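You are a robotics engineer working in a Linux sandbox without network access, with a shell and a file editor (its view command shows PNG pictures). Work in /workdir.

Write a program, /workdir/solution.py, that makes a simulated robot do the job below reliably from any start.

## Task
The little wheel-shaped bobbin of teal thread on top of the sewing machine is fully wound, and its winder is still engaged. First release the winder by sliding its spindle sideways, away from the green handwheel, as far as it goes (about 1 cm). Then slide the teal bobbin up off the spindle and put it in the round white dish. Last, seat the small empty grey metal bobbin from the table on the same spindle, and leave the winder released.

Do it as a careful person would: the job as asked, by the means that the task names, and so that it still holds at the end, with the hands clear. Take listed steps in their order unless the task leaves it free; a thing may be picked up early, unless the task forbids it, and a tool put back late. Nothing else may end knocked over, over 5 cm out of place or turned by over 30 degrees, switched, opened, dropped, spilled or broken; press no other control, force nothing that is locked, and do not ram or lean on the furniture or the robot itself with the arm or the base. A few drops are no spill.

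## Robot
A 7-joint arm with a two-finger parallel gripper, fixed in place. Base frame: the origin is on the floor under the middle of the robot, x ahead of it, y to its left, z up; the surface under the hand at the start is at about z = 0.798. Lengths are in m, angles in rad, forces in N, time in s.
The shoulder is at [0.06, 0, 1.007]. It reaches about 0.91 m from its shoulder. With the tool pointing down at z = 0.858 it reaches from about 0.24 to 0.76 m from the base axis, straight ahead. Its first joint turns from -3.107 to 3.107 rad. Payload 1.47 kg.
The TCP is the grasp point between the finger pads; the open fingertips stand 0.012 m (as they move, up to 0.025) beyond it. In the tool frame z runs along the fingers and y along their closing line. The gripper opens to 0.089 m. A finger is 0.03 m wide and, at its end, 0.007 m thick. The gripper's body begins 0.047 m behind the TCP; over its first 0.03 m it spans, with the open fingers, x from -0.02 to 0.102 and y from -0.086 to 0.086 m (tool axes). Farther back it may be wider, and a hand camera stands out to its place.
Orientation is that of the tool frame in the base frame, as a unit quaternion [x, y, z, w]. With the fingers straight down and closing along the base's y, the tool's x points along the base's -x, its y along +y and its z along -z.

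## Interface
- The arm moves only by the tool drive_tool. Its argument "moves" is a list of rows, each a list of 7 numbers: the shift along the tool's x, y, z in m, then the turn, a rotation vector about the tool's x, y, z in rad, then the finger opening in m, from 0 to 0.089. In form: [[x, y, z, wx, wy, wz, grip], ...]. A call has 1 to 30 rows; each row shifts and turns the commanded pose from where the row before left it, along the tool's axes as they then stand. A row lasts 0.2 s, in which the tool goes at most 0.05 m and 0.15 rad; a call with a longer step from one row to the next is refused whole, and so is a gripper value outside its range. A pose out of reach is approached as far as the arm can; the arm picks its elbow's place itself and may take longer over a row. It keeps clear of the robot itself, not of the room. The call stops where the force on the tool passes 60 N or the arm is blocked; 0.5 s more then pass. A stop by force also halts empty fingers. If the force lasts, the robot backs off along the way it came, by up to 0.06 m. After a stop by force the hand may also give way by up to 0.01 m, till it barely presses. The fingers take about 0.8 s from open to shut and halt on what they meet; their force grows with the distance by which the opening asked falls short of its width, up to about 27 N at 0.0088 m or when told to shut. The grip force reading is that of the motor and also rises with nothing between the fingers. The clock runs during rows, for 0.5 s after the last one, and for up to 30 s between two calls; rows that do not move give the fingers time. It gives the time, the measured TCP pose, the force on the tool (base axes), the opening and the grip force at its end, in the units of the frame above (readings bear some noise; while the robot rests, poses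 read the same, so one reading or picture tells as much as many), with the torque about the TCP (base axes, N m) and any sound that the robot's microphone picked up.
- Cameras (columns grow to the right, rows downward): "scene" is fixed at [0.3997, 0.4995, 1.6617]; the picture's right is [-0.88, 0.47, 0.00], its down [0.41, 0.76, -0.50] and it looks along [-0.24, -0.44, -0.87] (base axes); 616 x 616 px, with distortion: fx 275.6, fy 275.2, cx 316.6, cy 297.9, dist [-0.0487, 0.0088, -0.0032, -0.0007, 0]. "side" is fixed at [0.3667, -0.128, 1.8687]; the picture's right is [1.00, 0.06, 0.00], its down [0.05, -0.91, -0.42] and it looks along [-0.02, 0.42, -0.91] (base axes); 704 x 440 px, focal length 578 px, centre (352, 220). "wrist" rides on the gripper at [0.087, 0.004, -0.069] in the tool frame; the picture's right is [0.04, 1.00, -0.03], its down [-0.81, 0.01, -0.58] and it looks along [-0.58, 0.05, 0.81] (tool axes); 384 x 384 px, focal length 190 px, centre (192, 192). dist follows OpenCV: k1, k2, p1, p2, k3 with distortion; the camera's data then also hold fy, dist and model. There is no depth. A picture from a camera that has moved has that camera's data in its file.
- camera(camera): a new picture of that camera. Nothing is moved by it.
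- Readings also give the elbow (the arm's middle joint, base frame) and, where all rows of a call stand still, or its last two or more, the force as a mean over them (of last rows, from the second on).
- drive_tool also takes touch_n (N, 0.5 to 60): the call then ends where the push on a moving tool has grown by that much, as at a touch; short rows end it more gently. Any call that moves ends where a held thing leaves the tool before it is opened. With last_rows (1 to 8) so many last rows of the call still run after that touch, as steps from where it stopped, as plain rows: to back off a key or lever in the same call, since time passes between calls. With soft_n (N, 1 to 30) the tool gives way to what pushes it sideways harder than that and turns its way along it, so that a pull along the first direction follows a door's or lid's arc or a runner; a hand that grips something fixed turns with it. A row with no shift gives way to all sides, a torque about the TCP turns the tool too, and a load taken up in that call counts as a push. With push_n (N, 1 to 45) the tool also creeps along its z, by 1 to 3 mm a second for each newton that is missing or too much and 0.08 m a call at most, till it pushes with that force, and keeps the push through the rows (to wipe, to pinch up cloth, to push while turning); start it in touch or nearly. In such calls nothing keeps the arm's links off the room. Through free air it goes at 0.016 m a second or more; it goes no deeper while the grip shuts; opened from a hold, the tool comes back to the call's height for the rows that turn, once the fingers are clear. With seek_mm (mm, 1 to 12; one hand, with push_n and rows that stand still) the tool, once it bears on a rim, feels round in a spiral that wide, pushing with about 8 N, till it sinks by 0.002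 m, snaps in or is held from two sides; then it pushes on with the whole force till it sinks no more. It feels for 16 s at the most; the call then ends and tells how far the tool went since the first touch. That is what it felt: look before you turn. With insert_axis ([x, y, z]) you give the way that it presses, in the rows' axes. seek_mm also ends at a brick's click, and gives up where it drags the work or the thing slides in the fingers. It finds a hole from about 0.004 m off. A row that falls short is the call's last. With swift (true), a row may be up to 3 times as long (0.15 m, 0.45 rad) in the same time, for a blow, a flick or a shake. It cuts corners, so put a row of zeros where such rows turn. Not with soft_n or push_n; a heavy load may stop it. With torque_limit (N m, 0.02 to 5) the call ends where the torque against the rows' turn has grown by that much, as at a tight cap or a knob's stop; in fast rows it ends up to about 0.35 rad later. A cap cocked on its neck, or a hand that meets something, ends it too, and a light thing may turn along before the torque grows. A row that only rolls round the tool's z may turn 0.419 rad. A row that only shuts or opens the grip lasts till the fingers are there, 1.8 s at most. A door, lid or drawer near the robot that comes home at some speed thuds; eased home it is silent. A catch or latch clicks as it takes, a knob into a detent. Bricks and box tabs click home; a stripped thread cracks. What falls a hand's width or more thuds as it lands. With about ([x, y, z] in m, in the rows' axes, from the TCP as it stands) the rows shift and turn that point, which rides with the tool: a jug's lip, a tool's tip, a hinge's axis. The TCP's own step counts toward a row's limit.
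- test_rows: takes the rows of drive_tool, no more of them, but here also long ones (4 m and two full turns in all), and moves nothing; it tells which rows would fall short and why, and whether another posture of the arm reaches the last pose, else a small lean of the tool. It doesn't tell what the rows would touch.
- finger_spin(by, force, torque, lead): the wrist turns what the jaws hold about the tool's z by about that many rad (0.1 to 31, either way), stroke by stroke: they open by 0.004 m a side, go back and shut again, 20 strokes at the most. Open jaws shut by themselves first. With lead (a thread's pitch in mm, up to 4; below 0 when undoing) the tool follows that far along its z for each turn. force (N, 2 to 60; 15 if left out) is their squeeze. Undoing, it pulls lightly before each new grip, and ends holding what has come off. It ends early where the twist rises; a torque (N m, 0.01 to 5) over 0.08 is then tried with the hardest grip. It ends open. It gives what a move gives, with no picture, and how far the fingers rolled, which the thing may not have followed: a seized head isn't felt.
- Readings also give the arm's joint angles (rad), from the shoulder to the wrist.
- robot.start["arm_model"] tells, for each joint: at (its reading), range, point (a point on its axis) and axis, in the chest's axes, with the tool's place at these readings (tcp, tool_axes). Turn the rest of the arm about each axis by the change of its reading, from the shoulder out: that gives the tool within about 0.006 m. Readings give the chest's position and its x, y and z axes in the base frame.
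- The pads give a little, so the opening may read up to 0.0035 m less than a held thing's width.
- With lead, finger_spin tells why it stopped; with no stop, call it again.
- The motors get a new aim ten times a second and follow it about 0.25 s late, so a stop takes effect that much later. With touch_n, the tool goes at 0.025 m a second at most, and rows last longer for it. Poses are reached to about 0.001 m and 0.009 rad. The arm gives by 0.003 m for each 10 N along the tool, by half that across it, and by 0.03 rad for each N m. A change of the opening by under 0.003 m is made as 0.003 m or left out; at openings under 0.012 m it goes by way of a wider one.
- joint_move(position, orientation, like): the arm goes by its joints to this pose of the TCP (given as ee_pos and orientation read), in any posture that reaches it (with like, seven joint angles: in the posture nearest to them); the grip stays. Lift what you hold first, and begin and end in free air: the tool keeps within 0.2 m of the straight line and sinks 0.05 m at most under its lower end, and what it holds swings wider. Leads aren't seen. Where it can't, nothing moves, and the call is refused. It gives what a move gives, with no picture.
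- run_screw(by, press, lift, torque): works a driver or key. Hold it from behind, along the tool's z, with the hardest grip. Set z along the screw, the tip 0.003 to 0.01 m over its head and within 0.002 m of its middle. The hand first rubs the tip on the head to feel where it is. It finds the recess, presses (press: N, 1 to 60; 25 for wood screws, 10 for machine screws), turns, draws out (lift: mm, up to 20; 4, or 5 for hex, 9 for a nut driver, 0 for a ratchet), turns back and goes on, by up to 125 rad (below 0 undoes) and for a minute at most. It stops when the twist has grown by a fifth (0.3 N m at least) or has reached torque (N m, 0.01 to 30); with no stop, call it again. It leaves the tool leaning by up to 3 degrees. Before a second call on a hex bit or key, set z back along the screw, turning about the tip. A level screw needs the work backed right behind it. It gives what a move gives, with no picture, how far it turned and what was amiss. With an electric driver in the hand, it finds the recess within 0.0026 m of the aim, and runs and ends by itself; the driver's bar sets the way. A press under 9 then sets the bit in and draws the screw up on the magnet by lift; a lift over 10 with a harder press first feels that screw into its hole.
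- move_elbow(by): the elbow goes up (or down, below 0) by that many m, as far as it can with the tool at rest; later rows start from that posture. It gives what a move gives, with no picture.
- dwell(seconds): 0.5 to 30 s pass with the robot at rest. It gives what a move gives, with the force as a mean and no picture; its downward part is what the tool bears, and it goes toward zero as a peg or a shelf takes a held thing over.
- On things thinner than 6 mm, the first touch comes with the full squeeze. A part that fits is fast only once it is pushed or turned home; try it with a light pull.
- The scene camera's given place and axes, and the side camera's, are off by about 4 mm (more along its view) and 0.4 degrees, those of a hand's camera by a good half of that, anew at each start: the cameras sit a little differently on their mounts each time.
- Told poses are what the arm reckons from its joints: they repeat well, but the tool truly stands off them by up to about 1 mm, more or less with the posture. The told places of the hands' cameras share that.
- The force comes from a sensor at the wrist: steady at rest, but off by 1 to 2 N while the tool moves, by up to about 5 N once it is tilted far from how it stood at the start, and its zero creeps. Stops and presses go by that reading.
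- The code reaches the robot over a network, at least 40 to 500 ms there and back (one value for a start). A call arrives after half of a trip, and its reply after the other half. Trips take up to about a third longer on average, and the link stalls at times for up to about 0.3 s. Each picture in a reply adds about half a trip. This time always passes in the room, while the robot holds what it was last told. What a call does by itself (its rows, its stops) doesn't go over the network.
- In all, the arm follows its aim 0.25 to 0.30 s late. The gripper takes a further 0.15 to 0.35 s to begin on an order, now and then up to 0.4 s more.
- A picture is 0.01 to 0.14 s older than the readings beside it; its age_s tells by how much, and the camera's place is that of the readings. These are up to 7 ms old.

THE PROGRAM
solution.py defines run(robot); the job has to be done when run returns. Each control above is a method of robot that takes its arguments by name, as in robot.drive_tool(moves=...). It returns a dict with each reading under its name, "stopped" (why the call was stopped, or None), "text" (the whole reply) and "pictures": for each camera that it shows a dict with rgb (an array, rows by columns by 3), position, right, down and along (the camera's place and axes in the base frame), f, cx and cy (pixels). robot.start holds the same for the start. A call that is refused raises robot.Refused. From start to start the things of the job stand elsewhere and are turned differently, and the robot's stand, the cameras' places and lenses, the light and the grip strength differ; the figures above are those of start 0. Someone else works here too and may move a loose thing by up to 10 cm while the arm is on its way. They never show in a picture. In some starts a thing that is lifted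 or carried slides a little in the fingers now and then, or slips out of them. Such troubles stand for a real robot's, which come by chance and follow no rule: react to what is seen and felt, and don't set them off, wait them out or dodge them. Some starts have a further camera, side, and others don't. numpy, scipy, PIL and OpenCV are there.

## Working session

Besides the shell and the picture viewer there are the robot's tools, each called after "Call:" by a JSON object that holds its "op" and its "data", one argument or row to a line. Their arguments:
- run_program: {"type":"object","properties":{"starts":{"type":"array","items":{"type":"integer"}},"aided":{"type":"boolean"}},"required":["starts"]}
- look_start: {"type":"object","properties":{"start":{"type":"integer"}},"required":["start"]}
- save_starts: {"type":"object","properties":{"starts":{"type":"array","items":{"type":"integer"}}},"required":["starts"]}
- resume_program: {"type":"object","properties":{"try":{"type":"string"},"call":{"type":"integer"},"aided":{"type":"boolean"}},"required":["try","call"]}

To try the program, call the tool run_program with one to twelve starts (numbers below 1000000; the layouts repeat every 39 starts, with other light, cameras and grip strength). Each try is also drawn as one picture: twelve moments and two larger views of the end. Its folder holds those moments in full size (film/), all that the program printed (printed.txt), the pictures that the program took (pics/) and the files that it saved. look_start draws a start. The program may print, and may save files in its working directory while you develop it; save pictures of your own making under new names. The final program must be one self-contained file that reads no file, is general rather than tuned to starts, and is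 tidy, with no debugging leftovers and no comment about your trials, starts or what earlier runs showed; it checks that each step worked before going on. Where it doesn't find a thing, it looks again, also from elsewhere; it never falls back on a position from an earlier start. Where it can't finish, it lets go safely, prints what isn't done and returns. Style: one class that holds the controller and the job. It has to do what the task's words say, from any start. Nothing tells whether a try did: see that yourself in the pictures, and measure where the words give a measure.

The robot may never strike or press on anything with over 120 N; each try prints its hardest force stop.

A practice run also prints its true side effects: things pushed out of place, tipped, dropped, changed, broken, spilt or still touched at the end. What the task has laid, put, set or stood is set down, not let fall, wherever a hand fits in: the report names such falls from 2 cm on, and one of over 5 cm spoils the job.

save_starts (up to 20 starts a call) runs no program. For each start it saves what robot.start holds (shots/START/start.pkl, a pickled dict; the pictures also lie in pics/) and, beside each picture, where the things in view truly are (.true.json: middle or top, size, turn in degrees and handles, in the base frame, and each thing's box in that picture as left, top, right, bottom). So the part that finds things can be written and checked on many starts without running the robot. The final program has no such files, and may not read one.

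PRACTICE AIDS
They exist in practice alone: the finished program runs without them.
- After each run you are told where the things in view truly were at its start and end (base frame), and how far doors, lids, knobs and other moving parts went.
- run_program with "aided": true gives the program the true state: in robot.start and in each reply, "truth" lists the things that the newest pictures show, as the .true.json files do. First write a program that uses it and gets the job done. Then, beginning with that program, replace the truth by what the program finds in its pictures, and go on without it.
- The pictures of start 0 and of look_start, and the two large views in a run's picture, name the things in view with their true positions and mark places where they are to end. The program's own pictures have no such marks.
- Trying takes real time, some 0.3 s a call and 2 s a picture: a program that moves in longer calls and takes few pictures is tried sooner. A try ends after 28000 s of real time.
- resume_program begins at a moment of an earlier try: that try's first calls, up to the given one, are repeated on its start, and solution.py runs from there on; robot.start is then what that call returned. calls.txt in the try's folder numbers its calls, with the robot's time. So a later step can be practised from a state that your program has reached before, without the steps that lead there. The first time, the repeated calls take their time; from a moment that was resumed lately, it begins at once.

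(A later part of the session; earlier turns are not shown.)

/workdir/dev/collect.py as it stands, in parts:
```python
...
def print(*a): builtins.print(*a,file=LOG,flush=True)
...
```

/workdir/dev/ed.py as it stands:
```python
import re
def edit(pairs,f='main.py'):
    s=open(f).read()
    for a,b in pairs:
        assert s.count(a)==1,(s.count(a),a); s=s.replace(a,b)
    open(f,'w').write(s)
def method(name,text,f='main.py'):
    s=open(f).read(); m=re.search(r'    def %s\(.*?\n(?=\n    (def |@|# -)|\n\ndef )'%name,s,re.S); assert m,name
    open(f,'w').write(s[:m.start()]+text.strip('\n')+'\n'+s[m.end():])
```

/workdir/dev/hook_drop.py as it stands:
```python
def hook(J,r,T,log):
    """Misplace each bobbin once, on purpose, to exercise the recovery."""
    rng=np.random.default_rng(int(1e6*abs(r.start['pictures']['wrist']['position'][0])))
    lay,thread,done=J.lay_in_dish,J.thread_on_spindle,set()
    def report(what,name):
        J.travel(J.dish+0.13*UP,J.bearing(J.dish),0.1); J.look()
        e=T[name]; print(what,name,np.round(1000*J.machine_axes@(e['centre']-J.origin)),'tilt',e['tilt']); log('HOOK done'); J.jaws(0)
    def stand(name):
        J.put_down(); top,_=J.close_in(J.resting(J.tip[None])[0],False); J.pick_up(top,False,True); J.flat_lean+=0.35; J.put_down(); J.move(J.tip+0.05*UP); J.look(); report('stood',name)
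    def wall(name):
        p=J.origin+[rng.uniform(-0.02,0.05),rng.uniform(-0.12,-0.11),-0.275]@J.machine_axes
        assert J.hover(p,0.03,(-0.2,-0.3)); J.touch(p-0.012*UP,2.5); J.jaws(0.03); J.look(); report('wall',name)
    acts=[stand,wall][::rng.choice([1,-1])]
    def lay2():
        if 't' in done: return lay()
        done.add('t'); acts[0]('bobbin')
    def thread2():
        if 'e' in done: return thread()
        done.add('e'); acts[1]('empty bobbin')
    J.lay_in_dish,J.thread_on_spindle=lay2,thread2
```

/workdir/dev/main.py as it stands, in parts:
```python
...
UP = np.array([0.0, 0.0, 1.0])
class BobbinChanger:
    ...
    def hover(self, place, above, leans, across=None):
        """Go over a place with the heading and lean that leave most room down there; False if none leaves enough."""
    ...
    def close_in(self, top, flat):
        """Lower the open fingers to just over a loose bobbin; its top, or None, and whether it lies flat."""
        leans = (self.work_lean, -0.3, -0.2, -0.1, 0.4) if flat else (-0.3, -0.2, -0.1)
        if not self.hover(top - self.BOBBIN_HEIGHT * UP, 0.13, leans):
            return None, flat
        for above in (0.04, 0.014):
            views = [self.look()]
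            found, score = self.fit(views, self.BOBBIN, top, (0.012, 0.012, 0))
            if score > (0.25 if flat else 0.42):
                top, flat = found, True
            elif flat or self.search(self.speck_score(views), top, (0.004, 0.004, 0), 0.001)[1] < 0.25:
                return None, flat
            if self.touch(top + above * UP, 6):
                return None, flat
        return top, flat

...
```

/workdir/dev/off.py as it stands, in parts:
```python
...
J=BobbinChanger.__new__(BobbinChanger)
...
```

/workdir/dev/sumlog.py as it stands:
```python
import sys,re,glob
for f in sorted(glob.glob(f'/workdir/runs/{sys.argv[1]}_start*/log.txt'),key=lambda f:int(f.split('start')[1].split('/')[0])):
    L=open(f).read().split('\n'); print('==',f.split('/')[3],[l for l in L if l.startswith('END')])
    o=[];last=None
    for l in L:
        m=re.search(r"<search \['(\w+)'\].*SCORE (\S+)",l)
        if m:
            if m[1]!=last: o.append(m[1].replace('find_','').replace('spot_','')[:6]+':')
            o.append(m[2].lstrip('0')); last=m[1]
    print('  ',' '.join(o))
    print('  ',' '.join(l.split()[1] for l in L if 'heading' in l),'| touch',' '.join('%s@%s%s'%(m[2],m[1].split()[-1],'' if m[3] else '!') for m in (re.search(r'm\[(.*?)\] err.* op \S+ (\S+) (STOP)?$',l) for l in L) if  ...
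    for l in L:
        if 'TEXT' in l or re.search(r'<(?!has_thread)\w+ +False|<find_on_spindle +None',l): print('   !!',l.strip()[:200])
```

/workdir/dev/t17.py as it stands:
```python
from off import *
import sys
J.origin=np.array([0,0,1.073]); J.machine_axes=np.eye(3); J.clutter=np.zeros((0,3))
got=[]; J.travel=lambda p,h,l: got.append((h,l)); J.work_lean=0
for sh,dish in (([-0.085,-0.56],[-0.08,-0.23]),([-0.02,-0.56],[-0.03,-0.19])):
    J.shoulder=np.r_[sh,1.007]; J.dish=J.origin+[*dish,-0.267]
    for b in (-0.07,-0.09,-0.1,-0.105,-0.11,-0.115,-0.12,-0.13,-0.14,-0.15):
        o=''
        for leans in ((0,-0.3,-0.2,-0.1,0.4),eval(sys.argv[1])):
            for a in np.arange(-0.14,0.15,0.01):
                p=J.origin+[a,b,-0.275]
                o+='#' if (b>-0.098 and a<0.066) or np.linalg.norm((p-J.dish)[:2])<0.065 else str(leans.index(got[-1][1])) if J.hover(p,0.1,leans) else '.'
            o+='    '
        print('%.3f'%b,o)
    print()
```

```bash
cd /workdir/dev && python3 - <<'E'
from ed import *
edit([("""        if not self.hover(top - self.BOBBIN_HEIGHT * UP, 0.13, leans):
""","""        last_resort = (-0.45, 0.6) if flat else (-0.45,)
        if not any(self.hover(top - self.BOBBIN_HEIGHT * UP, 0.13, choice) for choice in (leans, last_resort)):
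""")])
edit([("assert J.hover(p,0.03,(-0.2,-0.3)); J.touch","""if not J.hover(p,0.03,(-0.45,0.6)): return print('no place')
        J.touch"""),("acts=[stand,wall][::rng.choice([1,-1])]","acts=[wall,wall]"),("rng.uniform(-0.12,-0.11)","rng.uniform(-0.113,-0.107)")],'hook_drop.py')
E
python3 t17.py "(0,-0.3,-0.2,-0.1,0.4,0.6,-0.45)" | cut -c1-6,40-; cat main.py wrap.py hook_drop.py > ../solution.py
```

```text
-0.070  #####################...666650    
-0.090  #####################..6666500    
-0.100  555556666..6666666666666666500    
-0.105  555556666666666666666666666500    
-0.110  555556666666666666666666664500    
-0.115  555556666666666666666666665500    
-0.120  555566666666666666666666665000    
-0.130  000121116666666666666666644000    
-0.140  000000011111666666655665500000    
-0.150  000000022222215555555000000000    

-0.070  #####################...666650    
-0.090  #####################..6666500    
-0.100  6661666..66.666666666666666500    
-0.105  6611666666...66666666666666500    
-0.110  61111666......6666666666664500    
-0.115  61221664........66666666664400    
-0.120  52221641.......166666666664000    
-0.130  0002222..#####..21556666640000    
-0.140  000002.#########.2555555400000    
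-0.150  000000###########0555000000000    
```

Call:
{"op": "run_program", "data": {
  "starts": [41,84,85],
  "aided": true
}}

```text
start 41: the program ran to its end; ended at 555 s after 280 calls; force stops 0; side effects: none; picture: runs/030_start41/film.png
truly, at the start (base frame, m): bobbin winder middle [0.53, 0.37, 1.07], slid to 0.012 (shut 0.0, open 0.012); bobbin middle [0.53, 0.37, 1.083], turned -46.0 degrees; sorting dish top [0.283, 0.3, 0.802], turned 32.0 degrees; empty bobbin middle [0.416, 0.202, 0.801], turned 178.0 degrees; bobbin winder spindle top [0.53, 0.37, 1.07], turned -46.0 degrees; stitch length dial middle [0.473, 0.329, 1.003], turned to -30.0 degrees (shut -90.0, open 90.0); spool of thread middle [0.485, 0.454, 1.097], turned -46.0 degrees; handwheel middle [0.578, 0.325, 1.01], turned to -0.0 degrees (shut 0.0, open 360.0); take-up lever middle [0.33, 0.523, 1.051], slid to 0.0001 (shut 0.0, open 0.05); reverse key middle [0.475, 0.333, 0.917], slid to -0.0 (shut 0.0, open 0.003); sew key middle [0.454, 0.354, 0.917], slid to -0.0 (shut 0.0, open 0.003); sewing machine power key middle [0.497, 0.309, 0.917], slid to -0.0 (shut 0.0, open 0.003); sewing machine middle [0.433, 0.473, 0.958], turned -46.0 degrees
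truly, at the end (base frame, m): bobbin winder middle [0.522, 0.379, 1.07], slid to 0.0 (shut 0.0, open 0.012); bobbin middle [0.284, 0.301, 0.808], turned 2.0 degrees; sorting dish top [0.283, 0.301, 0.802], turned 32.0 degrees; empty bobbin middle [0.522, 0.379, 1.076], turned 177.0 degrees; bobbin winder spindle top [0.522, 0.379, 1.07], turned -46.0 degrees; stitch length dial middle [0.473, 0.329, 1.003], turned to -30.0 degrees (shut -90.0, open 90.0); spool of thread middle [0.485, 0.454, 1.097], turned -46.0 degrees; handwheel middle [0.578, 0.325, 1.01], turned to 0.0 degrees (shut 0.0, open 360.0); take-up lever middle [0.33, 0.523, 1.051], slid to 0.0001 (shut 0.0, open 0.05); sewing machine power key middle [0.497, 0.309, 0.917], slid to -0.0 (shut 0.0, open 0.003); sew key middle [0.454, 0.354, 0.917], slid to -0.0 (shut 0.0, open 0.003); sewing machine middle [0.433, 0.473, 0.958], turned -46.0 degrees
truly, parts that move: bobbin winder slides from 0 (shut) to 12 (open) mm: 12 at the start, -0 to 12 on the way, 0 at the end; stitch length dial turns from -90 (shut) to 90 (open) degrees: -30 at the start, -30 to -30 on the way, -30 at the end; handwheel turns from 0 (shut) to 360 (open) degrees: -0 at the start, -0 to -0 on the way, 0 at the end; take-up lever slides from 0 (shut) to 50 (open) mm: 0.1 at the start, 0.1 to 0.1 on the way, 0.1 at the end; reverse key slides from 0 (shut) to 3 (open) mm: -0 at the start, -0 to -0 on the way, -0 at the end; sew key slides from 0 (shut) to 3 (open) mm: -0 at the start, -0 to -0 on the way, -0 at the end; sewing machine power key slides from 0 (shut) to 3 (open) mm: -0 at the start, -0 to -0 on the way, -0 at the end; bobbin cover slides from 0 (shut) to 38 (open) mm: 0 at the start, 0 to 0 on the way, 0 at the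 end
wall bobbin [   9. -109. -269.] tilt 0
wall empty bobbin [  -9. -113. -269.] tilt 0

start 84: the program ran to its end; ended at 1008 s after 501 calls; force stops 0; side effects: bobbin teal was dropped, not set down; picture: runs/030_start84/film.png
truly, at the start (base frame, m): bobbin winder middle [0.481, 0.352, 1.076], slid to 0.012 (shut 0.0, open 0.012); bobbin middle [0.481, 0.352, 1.089], turned -44.0 degrees; sorting dish top [0.262, 0.297, 0.809], turned 144.0 degrees; empty bobbin middle [0.289, 0.133, 0.808], turned -49.0 degrees; bobbin winder spindle top [0.481, 0.352, 1.076], turned -44.0 degrees; take-up lever middle [0.274, 0.496, 1.058], slid to 0.0001 (shut 0.0, open 0.05); spool of thread middle [0.432, 0.434, 1.103], turned -44.0 degrees; stitch length dial middle [0.425, 0.309, 1.01], turned to -30.0 degrees (shut -90.0, open 90.0)
truly, at the end (base frame, m): bobbin winder middle [0.472, 0.36, 1.076], slid to 0.0 (shut 0.0, open 0.012); bobbin middle [0.261, 0.298, 0.815], turned 9.0 degrees; sorting dish top [0.262, 0.297, 0.809], turned 144.0 degrees; empty bobbin middle [0.473, 0.361, 1.082], turned 93.0 degrees; bobbin winder spindle top [0.472, 0.36, 1.076], turned -44.0 degrees; stitch length dial middle [0.425, 0.309, 1.01], turned to -30.0 degrees (shut -90.0, open 90.0); spool of thread middle [0.432, 0.434, 1.103], turned -44.0 degrees; handwheel middle [0.53, 0.309, 1.017], turned to -0.0 degrees (shut 0.0, open 360.0); take-up lever middle [0.274, 0.496, 1.058], slid to 0.0001 (shut 0.0, open 0.05); sewing machine power key middle [0.45, 0.29, 0.924], slid to -0.0 (shut 0.0, open 0.003); sew key middle [0.405, 0.333, 0.924], slid to -0.0 (shut 0.0, open 0.003); sewing machine middle [0.379, 0.451, 0.965], turned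 -44.0 degrees
truly, parts that move: bobbin winder slides from 0 (shut) to 12 (open) mm: 12 at the start, -0 to 12 on the way, 0 at the end; take-up lever slides from 0 (shut) to 50 (open) mm: 0.1 at the start, 0.1 to 0.1 on the way, 0.1 at the end; stitch length dial turns from -90 (shut) to 90 (open) degrees: -30 at the start, -30 to -30 on the way, -30 at the end; handwheel turns from 0 (shut) to 360 (open) degrees: -0 at the start, -0 to -0 on the way, -0 at the end; sew key slides from 0 (shut) to 3 (open) mm: -0 at the start, -0 to -0 on the way, -0 at the end; reverse key slides from 0 (shut) to 3 (open) mm: -0 at the start, -0 to -0 on the way, -0 at the end; sewing machine power key slides from 0 (shut) to 3 (open) mm: -0 at the start, -0 to -0 on the way, -0 at the end; presser foot slides from 0 (shut) to 13 (open) mm: -0 at the start, -0 to -0 on the way, -0 at the end
wall bobbin [  35. -108. -269.] tilt 0
wall empty bobbin [  34. -109. -269.] tilt 0

start 85: the program ran to its end; ended at 546 s after 280 calls; force stops 0; side effects: none; picture: runs/030_start85/film.png
truly, at the start (base frame, m): bobbin winder middle [0.453, 0.377, 1.076], slid to 0.012 (shut 0.0, open 0.012); bobbin middle [0.453, 0.377, 1.089], turned -46.0 degrees; sorting dish top [0.222, 0.313, 0.808], turned 134.0 degrees; empty bobbin middle [0.415, 0.161, 0.807], turned 17.0 degrees; bobbin winder spindle top [0.453, 0.377, 1.076], turned -46.0 degrees; stitch length dial middle [0.396, 0.335, 1.009], turned to -30.0 degrees (shut -90.0, open 90.0)
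truly, at the end (base frame, m): bobbin winder middle [0.445, 0.385, 1.076], slid to 0.0 (shut 0.0, open 0.012); bobbin middle [0.222, 0.315, 0.814], turned -71.0 degrees; sorting dish top [0.222, 0.314, 0.808], turned 134.0 degrees; empty bobbin middle [0.445, 0.386, 1.082], turned -6.0 degrees; bobbin winder spindle top [0.445, 0.385, 1.076], turned -46.0 degrees; stitch length dial middle [0.396, 0.335, 1.009], turned to -30.0 degrees (shut -90.0, open 90.0); spool of thread middle [0.407, 0.46, 1.103], turned -46.0 degrees; handwheel middle [0.501, 0.332, 1.016], turned to -0.0 degrees (shut 0.0, open 360.0); sewing machine power key middle [0.42, 0.315, 0.923], slid to -0.0 (shut 0.0, open 0.003); sew key middle [0.377, 0.36, 0.923], slid to -0.0 (shut 0.0, open 0.003); sewing machine middle [0.354, 0.478, 0.964], turned -46.0 degrees
truly, parts that move: bobbin winder slides from 0 (shut) to 12 (open) mm: 12 at the start, -0 to 12 on the way, 0 at the end; stitch length dial turns from -90 (shut) to 90 (open) degrees: -30 at the start, -30 to -30 on the way, -30 at the end; handwheel turns from 0 (shut) to 360 (open) degrees: -0 at the start, -0 to -0 on the way, -0 at the end; sew key slides from 0 (shut) to 3 (open) mm: -0 at the start, -0 to -0 on the way, -0 at the end; reverse key slides from 0 (shut) to 3 (open) mm: -0 at the start, -0 to -0 on the way, -0 at the end; sewing machine power key slides from 0 (shut) to 3 (open) mm: -0 at the start, -0 to -0 on the way, -0 at the end; bobbin cover slides from 0 (shut) to 38 (open) mm: 0 at the start, 0 to 0 on the way, 0 at the end
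wall bobbin [  27. -114. -269.] tilt 0
wall empty bobbin [  35. -111. -269.] tilt 0
```

```bash
cd /workdir/dev && python3 sumlog.py 030; grep -E "TEXT|PIC" ../runs/030_start84/log.txt | head -150
```

```text
== 030_start41 ['END t 554.6 cpu 14 lean 0.05']
   machin: 1.79 1.94 on_spi: .56 .52 calibr: 4.52 on_spi: .47 disc: .43 dish: .58 .57 bobbin: .06 .03 dish: .60 bobbin: .42 close_: .44 .51 pick_u: .42 bobbin: .38 close_: .49 .52 pick_u: .31 .37 dish: .61 .61 bobbin: .40 close_: .42 .50 pick_u: .41 bobbin: .40 close_: .37 .48 pick_u: .51 .46 dish: .59 .55 .44 .46 .57 bobbin: .47 .40 close_: .43 .51 pick_u: .42 .44 bobbin: .43 close_: .48 .50 pick_u: .30 .35 dish: .61 bobbin: .38 close_: .46 .50 pick_u: .45 .51 disc: .44 look_a: .56 disc: .43
   -2.9/-0.45/12 -0.4/0.05/20 NONE -2.9/-0.45/9 -0.4/-0.45/21 -0.4/0.05/20 0.0/0.05/34 0.0/0.05/18 -0.4/0.05/20 -2.9/-0.45/10 NONE -2.9/-0.45/12 -1.2/-0.45/21 -0.5/0.05/25 | touch 3@5.4! 4@4.6 8@5.3 2.5@-267.6 6@-223.! 6@-250.5! 2.5@-274.5 6@-221.8! 6@-249.3! 2.5@-268.4 2.5@-267.3 6@-222.9! 6@-250.! 2.5@-274.3 6@-222.7! 6@-249.7! 2.5@-274.2 6@-218.4! 6@-251.! 2.5@-266.4 6@-222.5! 6@-249.5! 2.5@-274.3 2.5@-268. 6@-223.4! 6@-250.! 2.5@-268.4 2.5@-266.8 6@-222.7! 6@-249.7! 2.5@-274.3 3@15.1 4@15.1 10@10.6 10@21.1 18@11.8 3@4.2! 4@4.6 | [' None', ' [ 0.6 -0.  -6.3]', ' [ 0.6 -0.  -6.3]', ' [ -0.8  -0.1 -10.2]', ' [ -0.1  -0.  -10.1]', ' [-0.1 -0.1 -6.3]', ' [ -1.3   0.  -10.1]', ' [-1.3 -0.7 -9. ]']  ('b', 'm[-120.4 -225.4 -262. ]', 0) ('e', 'm[-12.    0.5   6. ]', 2) 0.0
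   !! <seen_in_dish  False
   !! <pick_up  False held None
   !! <pick_up  False held [ 0.6 -0.  -6.3]
== 030_start84 ['END t 1007.5 cpu 29 lean 0.0']
   machin: 1.92 1.96 on_spi: .50 .52 calibr: 4.25 on_spi: .47 disc: .47 dish: .56 .58 bobbin: .07 .04 dish: .61 bobbin: .52 close_: .48 .54 pick_u: .48 bobbin: .41 close_: .48 .10 bobbin: .45 close_: .47 .53 pick_u: .36 .41 dish: .58 .59 bobbin: .46 close_: .47 .53 pick_u: .52 bobbin: .12 .20 .36 close_: .46 .54 pick_u: .50 bobbin: .14 .29 .13 .41 .06 .17 .18 .25 .14 .39 close_: .14 .43 .11 .58 pick_u: .01 dish: .59 .59 bobbin: .49 close_: .47 .54 pick_u: .52 bobbin: .19 .48 close_: .26 .45 .14 .46 pick_u: .11 dish: .61 .59 bobbin: .51 close_: .46 .55 pick_u: .54 bobbin: .22 .53 close_: .27 .44 .12 .50 pick_u: .13 dish: .60 .59 bobbin: .50 close_: .49 .53 pick_u: .51 bobbin: .44 close_: .57 .57 pick_u: .53 .52 dish: .58 .60 .48 .46 .58 bobbin: .56 .53 close_: .46 .55 pick_u: .53 .50 bobbin: .43 close_: .49 .50 pick_u: .33 .39 dish: .63 bobbin: .52 close_: .46 .54 pick_u: .54 .50 disc: .48 look_a: .59 disc: .47
   -2.9/-0.45/9 0.0/0.00/23 NONE -2.9/-0.45/9 NONE -2.9/-0.45/9 1.8/-0.45/21 0.0/0.00/23 0.0/0.00/23 NONE NONE 2.9/-0.30/0 1.1/0.65/17 0.0/0.00/23 -1.1/-0.30/20 1.1/0.65/18 0.0/0.00/23 -1.1/-0.30/18 1.2/0.65/19 0.0/0.00/23 -1.0/0.00/18 0.0/0.00/16 0.0/0.00/23 -2.9/-0.45/10 NONE -2.9/-0.45/10 2.1/-0.45/18 0.0/0.00/28 | touch 3@4.5! 4@4.7 8@4.7 2.5@-267.8 6@-222.8! 6@-250.! 2.5@-274.8 6@-222.4! 6@-224.1! 6@-247.6! 2.5@-268.4 6@-222.6! 6@-249.5! 2.5@-274.8 6@-222.3! 6@-249.4! 2.5@-274.9 6@-222.9! 6@-248.7! 2.5@-270.5 2.5@-265.3 6@-222.6! 6@-249.5! 2.5@-274.9 6@-223.5! 6@-249.6! 2.5@-270.4 2.5@-264.7 6@-222.7! 6@-250.! 2.5@-274.9 6@-224.5! 6@-248.8! 2.5@-270.4 2.5@-263.9 6@-223.3! 6@-247.5! 2.5@-274.9 6@-223.! 6@-250.4!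 2.5@-274.9 6@-217.5! 6@-250.3! 2.5@-267. 6@-223.2! 6@-250.! 2.5@-274.7 2.5@-267.7 6@-223.4! 6@-248.1! 2.5@-268.3 2.5@-265.6 6@-223.1! 6@-250.4! 2.5@-274.6 3@12. 4@12. 10@11.1 10@24.8 18@23.1 30@20.9 40@11.2 3@4.8! 4@4.9 | [' None', ' [-2.5  0.2 -4.5]', ' thing left the tool; the commanded pose is now the measured one []', ' [-2.5  0.2 -4.5]', ' [-2.5  0.2 -4.5]', ' [-7.4 -1.1 -4.9]', ' [-7.4 -1.1 -4.9]', ' [-0.4 -4.2 -7.3]', ' [-0.4 -4.2 -7.3]', ' [-4.  -3.8 -6.1]', ' [-4.  -3.8 -6.1]', ' [ -0.    0.4 -10.6]', ' [  0.5   0.3 -10.8]', ' [ 1.4  0.5 -6.2]', ' [ -1.1   0.  -11. ]', ' [ -1.1   0.1 -13.9]'] 7 ('b', 'm[-121.5 -191.2 -261. ]', 0) ('e', 'm[-12.   1.   6.]', 0) 0.0
   !! <seen_in_dish  False
   !! <pick_up  False held None
   !! TEXT stopped in row 10: the held thing left the tool; the commanded pose is now the measured one []
   !! <pick_up  False held [-2.5  0.2 -4.5]
   !! <pick_up  False held [-2.5  0.2 -4.5]
   !! <pick_up  False held [-7.4 -1.1 -4.9]
   !! <pick_up  False held [-0.4 -4.2 -7.3]
   !! <pick_up  False held [-4.  -3.8 -6.1]
== 030_start85 ['END t 546.0 cpu 14 lean 0.0']
   machin: 1.57 1.89 on_spi: .47 .48 calibr: 4.24 on_spi: .46 disc: .48 dish: .58 .56 bobbin: .08 .05 dish: .57 bobbin: .48 close_: .49 .52 pick_u: .49 bobbin: .51 close_: .55 .48 pick_u: .29 .41 dish: .57 .56 bobbin: .47 close_: .51 .50 pick_u: .48 bobbin: .39 close_: .52 .53 pick_u: .60 .58 dish: .56 .56 .44 .50 .59 bobbin: .43 .48 close_: .53 .51 pick_u: .48 .43 bobbin: .45 close_: .55 .50 pick_u: .33 .37 dish: .57 bobbin: .43 close_: .51 .53 pick_u: .59 .61 disc: .48 look_a: .56 disc: .50
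   2.9/-0.45/7 0.0/0.00/30 NONE 2.9/-0.45/10 -1.7/-0.45/16 0.0/0.00/31 -1.0/0.00/24 0.0/0.00/18 0.0/0.00/35 2.9/-0.45/9 NONE 2.9/-0.45/8 -1.7/-0.45/16 -0.9/0.00/19 | touch 3@4.7! 4@4.5 8@28.7! 2.5@-267.6 6@-222.5! 6@-249.2! 2.5@-274.8 6@-223.5! 6@-250.3! 2.5@-268.2 2.5@-267.5 6@-223.1! 6@-250.5! 2.5@-274.6 6@-222.7! 6@-249.4! 2.5@-274.7 6@-217.8! 6@-250.2! 2.5@-267. 6@-222.5! 6@-249.5! 2.5@-274.6 2.5@-267.5 6@-223.4! 6@-248.7! 2.5@-268.2 2.5@-267.1 6@-223.2! 6@-249.7! 2.5@-274.9 3@14.8 4@14.7 10@10.5 10@21.3 18@11.9 3@4.1! 4@3.8 | [' None', ' [-0.9  0.  -5.7]', ' [-0.9  0.  -5.7]', ' [  0.1  -0.3 -10.5]', ' [ -0.9  -0.  -10.9]', ' [ 0.6 -0.3 -6.1]', ' [ -1.2   0.2 -10.6]', ' [ -1.2   0.1 -10.7]']  ('b', 'm[-116.6 -208.8 -262. ]', 0) ('e', 'm[-12.    0.5   6. ]', 0) 0.0
   !! <seen_in_dish  False
   !! <pick_up  False held None
   !! <pick_up  False held [-0.9  0.  -5.7]
  PIC 0 ('b', 'm[ 0.  0. 13.]', 6) ('e', 'm[  12.9 -291.  -268. ]', 0) 0.012
  PIC 1 ('b', 'm[ 0.  0. 13.]', 6) ('e', 'm[  12.9 -291.  -268. ]', 0) 0.012
  PIC 2 ('b', 'm[ 0.  0. 13.]', 6) ('e', 'm[  12.9 -291.  -268. ]', 0) 0.012
  PIC 3 ('b', 'm[ 0.  0. 13.]', 6) ('e', 'm[  12.9 -291.  -268. ]', 0) 0.012
  PIC 4 ('b', 'm[-22.6 -29.9  45. ]', 3) ('e', 'm[  12.9 -291.  -268. ]', 0) 0.0
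  PIC 5 ('b', 'm[ 23.5 -24.5  44. ]', 2) ('e', 'm[  12.9 -291.  -268. ]', 0) 0.0
  PIC 6 ('b', 'm[-12.   -0.5  47. ]', 2) ('e', 'm[  12.9 -291.  -268. ]', 0) 0.0
   PIC 7 ('b', 'm[  12.3 -251.3   56. ]', 16) ('e', 'm[  12.9 -291.  -268. ]', 0) 0.0
   PIC 8 ('b', 'm[-107.8 -248.8   55. ]', 15) ('e', 'm[  12.9 -291.  -268. ]', 0) 0.0
 PIC 9 ('b', 'm[  35.9 -106.9 -268. ]', 0) ('e', 'm[  12.9 -291.  -268. ]', 0) 0.0
 PIC 10 ('b', 'm[  35.9 -106.9 -268. ]', 0) ('e', 'm[  12.9 -291.  -268. ]', 0) 0.0
  PIC 11 ('b', 'm[  35.9 -106.9 -268. ]', 0) ('e', 'm[  12.9 -291.  -268. ]', 0) 0.0
  PIC 12 ('b', 'm[  35.9 -106.9 -268. ]', 0) ('e', 'm[  12.9 -291.  -268. ]', 0) 0.0
   PIC 13 ('b', 'm[  35.9 -106.9 -268. ]', 0) ('e', 'm[  12.9 -291.  -268. ]', 0) 0.0
   PIC 14 ('b', 'm[  35.9 -106.9 -268. ]', 0) ('e', 'm[  12.9 -291.  -268. ]', 0) 0.0
   PIC 15 ('b', 'm[  35.9 -106.9 -268. ]', 0) ('e', 'm[  12.9 -291.  -268. ]', 0) 0.0
   PIC 16 ('b', 'm[  35.9 -106.9 -268. ]', 0) ('e', 'm[  12.9 -291.  -268. ]', 0) 0.0
   PIC 17 ('b', 'm[  35.9 -106.9 -268. ]', 0) ('e', 'm[  12.9 -291.  -268. ]', 0) 0.0
   PIC 18 ('b', 'm[  35.9 -106.9 -268. ]', 0) ('e', 'm[  12.9 -291.  -268. ]', 0) 0.0
   PIC 19 ('b', 'm[  35.9 -106.9 -268. ]', 0) ('e', 'm[  12.9 -291.  -268. ]', 0) 0.0
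   PIC 20 ('b', 'm[  35.9 -106.9 -268. ]', 0) ('e', 'm[  12.9 -291.  -268. ]', 0) 0.0
   PIC 21 ('b', 'm[  35.9 -106.9 -268. ]', 0) ('e', 'm[  12.9 -291.  -268. ]', 0) 0.0
   PIC 22 ('b', 'm[  35.9 -106.9 -268. ]', 0) ('e', 'm[  12.9 -291.  -268. ]', 0) 0.0
   PIC 23 ('b', 'm[ -20.  -109.2 -268. ]', 0) ('e', 'm[  12.9 -291.  -268. ]', 0) 0.0
   PIC 24 ('b', 'm[ -20.  -109.2 -268. ]', 0) ('e', 'm[  12.9 -291.  -268. ]', 0) 0.0
   PIC 25 ('b', 'm[ -20.  -109.2 -268. ]', 0) ('e', 'm[  12.9 -291.  -268. ]', 0) 0.0
   PIC 26 ('b', 'm[ -20.  -109.2 -268. ]', 0) ('e', 'm[  12.9 -291.  -268. ]', 0) 0.0
   PIC 27 ('b', 'm[ -20.  -109.2 -268. ]', 0) ('e', 'm[  12.9 -291.  -268. ]', 0) 0.0
   PIC 28 ('b', 'm[ -20.  -109.2 -268. ]', 0) ('e', 'm[  12.9 -291.  -268. ]', 0) 0.0
   PIC 29 ('b', 'm[ -20.7 -109.9 -268. ]', 0) ('e', 'm[  12.9 -291.  -268. ]', 0) 0.0
     PIC 30 ('b', 'm[  13.1 -249.2   42. ]', 42) ('e', 'm[  12.9 -291.  -268. ]', 0) 0.0
     PIC 31 ('b', 'm[-108.5 -248.1   41. ]', 41) ('e', 'm[  12.9 -291.  -268. ]', 0) 0.0
   TEXT stopped in row 10: the held thing left the tool; the commanded pose is now the measured one []
   PIC 32 ('b', 'm[-133.8 -106.1 -264. ]', 90) ('e', 'm[  12.9 -291.  -268. ]', 0) 0.0
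   PIC 33 ('b', 'm[-133.8 -106.1 -264. ]', 90) ('e', 'm[  12.9 -291.  -268. ]', 0) 0.0
   PIC 34 ('b', 'm[-133.8 -106.1 -264. ]', 90) ('e', 'm[  12.9 -291.  -268. ]', 0) 0.0
   PIC 35 ('b', 'm[-133.8 -106.1 -264. ]', 90) ('e', 'm[  12.9 -291.  -268. ]', 0) 0.0
   PIC 36 ('b', 'm[-133.8 -106.1 -264. ]', 90) ('e', 'm[  12.9 -291.  -268. ]', 0) 0.0
   PIC 37 ('b', 'm[-133.8 -106.1 -264. ]', 90) ('e', 'm[  12.9 -291.  -268. ]', 0) 0.0
   PIC 38 ('b', 'm[-133.8 -106.1 -264. ]', 90) ('e', 'm[  12.9 -291.  -268. ]', 0) 0.0
   PIC 39 ('b', 'm[-133.8 -106.1 -264. ]', 90) ('e', 'm[  12.9 -291.  -268. ]', 0) 0.0
   PIC 40 ('b', 'm[-133.8 -106.1 -264. ]', 90) ('e', 'm[  12.9 -291.  -268. ]', 0) 0.0
   PIC 41 ('b', 'm[-133.8 -106.1 -264. ]', 90) ('e', 'm[  12.9 -291.  -268. ]', 0) 0.0
   PIC 42 ('b', 'm[-133.8 -106.1 -264. ]', 90) ('e', 'm[  12.9 -291.  -268. ]', 0) 0.0
   PIC 43 ('b', 'm[-133.8 -106.1 -264. ]', 90) ('e', 'm[  12.9 -291.  -268. ]', 0) 0.0
   PIC 44 ('b', 'm[-133.8 -106.1 -264. ]', 90) ('e', 'm[  12.9 -291.  -268. ]', 0) 0.0
   PIC 45 ('b', 'm[-133.8 -106.1 -264. ]', 90) ('e', 'm[  12.9 -291.  -268. ]', 0) 0.0
   PIC 46 ('b', 'm[-133.8 -106.1 -264. ]', 90) ('e', 'm[  12.9 -291.  -268. ]', 0) 0.0
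   PIC 47 ('b', 'm[-133.8 -106.1 -264. ]', 90) ('e', 'm[  12.9 -291.  -268. ]', 0) 0.0
   PIC 48 ('b', 'm[-133.8 -106.1 -264. ]', 90) ('e', 'm[  12.9 -291.  -268. ]', 0) 0.0
   PIC 49 ('b', 'm[-133.8 -106.1 -264. ]', 90) ('e', 'm[  12.9 -291.  -268. ]', 0) 0.0
   PIC 50 ('b', 'm[-133.8 -106.1 -264. ]', 90) ('e', 'm[  12.9 -291.  -268. ]', 0) 0.0
   PIC 51 ('b', 'm[-133.8 -106.1 -264. ]', 90) ('e', 'm[  12.9 -291.  -268. ]', 0) 0.0
   PIC 52 ('b', 'm[-133.8 -106.1 -264. ]', 90) ('e', 'm[  12.9 -291.  -268. ]', 0) 0.0
   PIC 53 ('b', 'm[-133.8 -106.1 -264. ]', 90) ('e', 'm[  12.9 -291.  -268. ]', 0) 0.0
   PIC 54 ('b', 'm[-133.8 -106.1 -264. ]', 90) ('e', 'm[  12.9 -291.  -268. ]', 0) 0.0
   PIC 55 ('b', 'm[-133.8 -106.1 -264. ]', 90) ('e', 'm[  12.9 -291.  -268. ]', 0) 0.0
   PIC 56 ('b', 'm[-133.8 -106.1 -264. ]', 90) ('e', 'm[  12.9 -291.  -268. ]', 0) 0.0
   PIC 57 ('b', 'm[-133.8 -106.1 -264. ]', 90) ('e', 'm[  12.9 -291.  -268. ]', 0) 0.0
   PIC 58 ('b', 'm[-132.4 -106.1 -264. ]', 90) ('e', 'm[  12.9 -291.  -268. ]', 0) 0.0
     PIC 59 ('b', 'm[  12.5 -244.3   54. ]', 111) ('e', 'm[  12.9 -291.  -268. ]', 0) 0.0
     PIC 60 ('b', 'm[-107.8 -244.5   53. ]', 111) ('e', 'm[  12.9 -291.  -268. ]', 0) 0.0
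   PIC 61 ('b', 'm[  11. -182. -264.]', 90) ('e', 'm[  12.9 -291.  -268. ]', 0) 0.0
   PIC 62 ('b', 'm[  11. -182. -264.]', 90) ('e', 'm[  12.9 -291.  -268. ]', 0) 0.0
   PIC 63 ('b', 'm[  11. -182. -264.]', 90) ('e', 'm[  12.9 -291.  -268. ]', 0) 0.0
   PIC 64 ('b', 'm[  11. -182. -264.]', 90) ('e', 'm[  12.9 -291.  -268. ]', 0) 0.0
   PIC 65 ('b', 'm[  11. -182. -264.]', 90) ('e', 'm[  12.9 -291.  -268. ]', 0) 0.0
   PIC 66 ('b', 'm[  11. -182. -264.]', 90) ('e', 'm[  12.9 -291.  -268. ]', 0) 0.0
   PIC 67 ('b', 'm[  11. -182. -264.]', 90) ('e', 'm[  12.9 -291.  -268. ]', 0) 0.0
   PIC 68 ('b', 'm[  11. -182. -264.]', 90) ('e', 'm[  12.9 -291.  -268. ]', 0) 0.0
   PIC 69 ('b', 'm[  11. -182. -264.]', 90) ('e', 'm[  12.9 -291.  -268. ]', 0) 0.0
   PIC 70 ('b', 'm[  11. -182. -264.]', 90) ('e', 'm[  12.9 -291.  -268. ]', 0) 0.0
   PIC 71 ('b', 'm[  11. -182. -264.]', 90) ('e', 'm[  12.9 -291.  -268. ]', 0) 0.0
   PIC 72 ('b', 'm[  11.6 -184.1 -264. ]', 90) ('e', 'm[  12.9 -291.  -268. ]', 0) 0.0
     PIC 73 ('b', 'm[  12.4 -248.5   49. ]', 91) ('e', 'm[  12.9 -291.  -268. ]', 0) 0.0
     PIC 74 ('b', 'm[-107.1 -248.1   48. ]', 91) ('e', 'm[  12.9 -291.  -268. ]', 0) 0.0
   PIC 75 ('b', 'm[  12.4 -180.6 -264. ]', 90) ('e', 'm[  12.9 -291.  -268. ]', 0) 0.0
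   PIC 76 ('b', 'm[  12.4 -180.6 -264. ]', 90) ('e', 'm[  12.9 -291.  -268. ]', 0) 0.0
   PIC 77 ('b', 'm[  12.4 -180.6 -264. ]', 90) ('e', 'm[  12.9 -291.  -268. ]', 0) 0.0
   PIC 78 ('b', 'm[  12.4 -180.6 -264. ]', 90) ('e', 'm[  12.9 -291.  -268. ]', 0) 0.0
   PIC 79 ('b', 'm[  12.4 -180.6 -264. ]', 90) ('e', 'm[  12.9 -291.  -268. ]', 0) 0.0
   PIC 80 ('b', 'm[  12.4 -180.6 -264. ]', 90) ('e', 'm[  12.9 -291.  -268. ]', 0) 0.0
   PIC 81 ('b', 'm[  12.4 -180.6 -264. ]', 90) ('e', 'm[  12.9 -291.  -268. ]', 0) 0.0
   PIC 82 ('b', 'm[  12.4 -180.6 -264. ]', 90) ('e', 'm[  12.9 -291.  -268. ]', 0) 0.0
   PIC 83 ('b', 'm[  12.4 -180.6 -264. ]', 90) ('e', 'm[  12.9 -291.  -268. ]', 0) 0.0
   PIC 84 ('b', 'm[  12.4 -180.6 -264. ]', 90) ('e', 'm[  12.9 -291.  -268. ]', 0) 0.0
   PIC 85 ('b', 'm[  12.4 -180.6 -264. ]', 90) ('e', 'm[  12.9 -291.  -268. ]', 0) 0.0
   PIC 86 ('b', 'm[  12.4 -182.  -264. ]', 90) ('e', 'm[  12.9 -291.  -268. ]', 0) 0.0
     PIC 87 ('b', 'm[  12.4 -249.9   50. ]', 65) ('e', 'm[  12.9 -291.  -268. ]', 0) 0.0
     PIC 88 ('b', 'm[-107.9 -250.2   50. ]', 65) ('e', 'm[  12.9 -291.  -268. ]', 0) 0.0
   PIC 89 ('b', 'm[  23.8 -179.4 -268. ]', 0) ('e', 'm[  12.9 -291.  -268. ]', 0) 0.0
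   PIC 90 ('b', 'm[  23.8 -179.4 -268. ]', 0) ('e', 'm[  12.9 -291.  -268. ]', 0) 0.0
   PIC 91 ('b', 'm[  23.8 -179.4 -268. ]', 0) ('e', 'm[  12.9 -291.  -268. ]', 0) 0.0
   PIC 92 ('b', 'm[  23.8 -179.4 -268. ]', 0) ('e', 'm[  12.9 -291.  -268. ]', 0) 0.0
   PIC 93 ('b', 'm[  23.8 -179.4 -268. ]', 0) ('e', 'm[  12.9 -291.  -268. ]', 0) 0.0
   PIC 94 ('b', 'm[  23.8 -179.4 -268. ]', 0) ('e', 'm[  12.9 -291.  -268. ]', 0) 0.0
   PIC 95 ('b', 'm[  23.8 -179.4 -268. ]', 0) ('e', 'm[  12.9 -291.  -268. ]', 0) 0.0
   PIC 96 ('b', 'm[  23.8 -179.4 -268. ]', 0) ('e', 'm[  12.9 -291.  -268. ]', 0) 0.0
   PIC 97 ('b', 'm[  23.8 -179.4 -268. ]', 0) ('e', 'm[  12.9 -291.  -268. ]', 0) 0.0
   PIC 98 ('b', 'm[  23.8 -179.4 -268. ]', 0) ('e', 'm[  12.9 -291.  -268. ]', 0) 0.0
   PIC 99 ('b', 'm[  23.8 -179.4 -268. ]', 0) ('e', 'm[  12.9 -291.  -268. ]', 0) 0.0
   PIC 100 ('b', 'm[  23.8 -179.4 -268. ]', 0) ('e', 'm[  12.9 -291.  -268. ]', 0) 0.0
   PIC 101 ('b', 'm[  23.8 -179.4 -268. ]', 0) ('e', 'm[  12.9 -291.  -268. ]', 0) 0.0
   PIC 102 ('b', 'm[  12.4 -247.1   55. ]', 15) ('e', 'm[  12.9 -291.  -268. ]', 0) 0.0
   PIC 103 ('b', 'm[-107.1 -248.1   56. ]', 15) ('e', 'm[  12.9 -291.  -268. ]', 0) 0.0
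  PIC 104 ('b', 'm[-117.2 -189.9 -128. ]', 1) ('e', 'm[  12.9 -291.  -268. ]', 0) 0.0
  PIC 105 ('b', 'm[-120.1 -191.2 -209. ]', 1) ('e', 'm[  12.9 -291.  -268. ]', 0) 0.0
  PIC 106 ('b', 'm[-120.  -189.8 -258. ]', 0) ('e', 'm[  12.9 -291.  -268. ]', 0) 0.0
  PIC 107 ('b', 'm[-121.5 -191.2 -261. ]', 0) ('e', 'm[  12.9 -291.  -268. ]', 0) 0.0
  PIC 108 ('b', 'm[-121.5 -191.2 -261. ]', 0) ('e', 'm[  12.9 -291.  -268. ]', 0) 0.0
   PIC 109 ('b', 'm[-121.5 -191.2 -261. ]', 0) ('e', 'm[  12.9 -291.  -268. ]', 0) 0.0
   PIC 110 ('b', 'm[-121.5 -191.2 -261. ]', 0) ('e', 'm[  12.9 -291.  -268. ]', 0) 0.0
   PIC 111 ('b', 'm[-121.5 -191.2 -261. ]', 0) ('e', 'm[  12.9 -291.  -268. ]', 0) 0.0
   PIC 112 ('b', 'm[-121.5 -191.2 -261. ]', 0) ('e', 'm[  12.9 -291.  -268. ]', 0) 0.0
   PIC 113 ('b', 'm[-121.5 -191.2 -261. ]', 0) ('e', 'm[  12.9 -291.  -268. ]', 0) 0.0
   PIC 114 ('b', 'm[-121.5 -191.2 -261. ]', 0) ('e', 'm[  12.9 -291.  -268. ]', 0) 0.0
 PIC 115 ('b', 'm[-121.5 -191.2 -261. ]', 0) ('e', 'm[  34.5 -108.2 -268. ]', 0) 0.0
 PIC 116 ('b', 'm[-121.5 -191.2 -261. ]', 0) ('e', 'm[  34.5 -108.2 -268. ]', 0) 0.0
   PIC 117 ('b', 'm[-121.5 -191.2 -261. ]', 0) ('e', 'm[  34.5 -108.2 -268. ]', 0) 0.0
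   PIC 118 ('b', 'm[-121.5 -191.2 -261. ]', 0) ('e', 'm[  34.5 -108.2 -268. ]', 0) 0.0
   PIC 119 ('b', 'm[-121.5 -191.2 -261. ]', 0) ('e', 'm[  34.5 -108.2 -268. ]', 0) 0.0
   PIC 120 ('b', 'm[-121.5 -191.2 -261. ]', 0) ('e', 'm[  34.5 -108.2 -268. ]', 0) 0.0
   PIC 121 ('b', 'm[-121.5 -191.2 -261. ]', 0) ('e', 'm[  34.5 -108.2 -268. ]', 0) 0.0
   PIC 122 ('b', 'm[-121.5 -191.2 -261. ]', 0) ('e', 'm[  34.5 -108.2 -268. ]', 0) 0.0
     PIC 123 ('b', 'm[-121.5 -191.2 -261. ]', 0) ('e', 'm[  12.5 -245.7   44. ]', 47) 0.0
     PIC 124 ('b', 'm[-121.5 -191.2 -261. ]', 0) ('e', 'm[-107.8 -246.    43. ]', 47) 0.0
   PIC 125 ('b', 'm[-121.5 -191.2 -261. ]', 0) ('e', 'm[  21.4 -256.5 -268. ]', 0) 0.0
   PIC 126 ('b', 'm[-121.5 -191.2 -261. ]', 0) ('e', 'm[  21.4 -256.5 -268. ]', 0) 0.0
   PIC 127 ('b', 'm[-121.5 -191.2 -261. ]', 0) ('e', 'm[  21.4 -256.5 -268. ]', 0) 0.0
   PIC 128 ('b', 'm[-121.5 -191.2 -261. ]', 0) ('e', 'm[  21.4 -256.5 -268. ]', 0) 0.0
   PIC 129 ('b', 'm[-121.5 -191.2 -261. ]', 0) ('e', 'm[  21.4 -256.5 -268. ]', 0) 0.0
   PIC 130 ('b', 'm[-121.5 -191.2 -261. ]', 0) ('e', 'm[  21.4 -256.5 -268. ]', 0) 0.0
   PIC 131 ('b', 'm[-121.5 -191.2 -261. ]', 0) ('e', 'm[-22.6 -31.3  42. ]', 0) 0.0
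   PIC 132 ('b', 'm[-121.5 -191.2 -261. ]', 0) ('e', 'm[ 23.5 -26.   43. ]', 0) 0.0
   PIC 133 ('b', 'm[-121.5 -191.2 -261. ]', 0) ('e', 'm[-12.8  -1.1  44. ]', 0) 0.0
   PIC 134 ('b', 'm[-121.5 -191.2 -261. ]', 0) ('e', 'm[-12.8  -1.1  44. ]', 0) 0.0
   PIC 135 ('b', 'm[-121.5 -191.2 -261. ]', 0) ('e', 'm[-12.   1.   6.]', 0) 0.0
   PIC 136 ('b', 'm[-121.5 -191.2 -261. ]', 0) ('e', 'm[-12.   1.   6.]', 0) 0.0
   PIC 137 ('b', 'm[-121.5 -191.2 -261. ]', 0) ('e', 'm[-12.   1.   6.]', 0) 0.0
```

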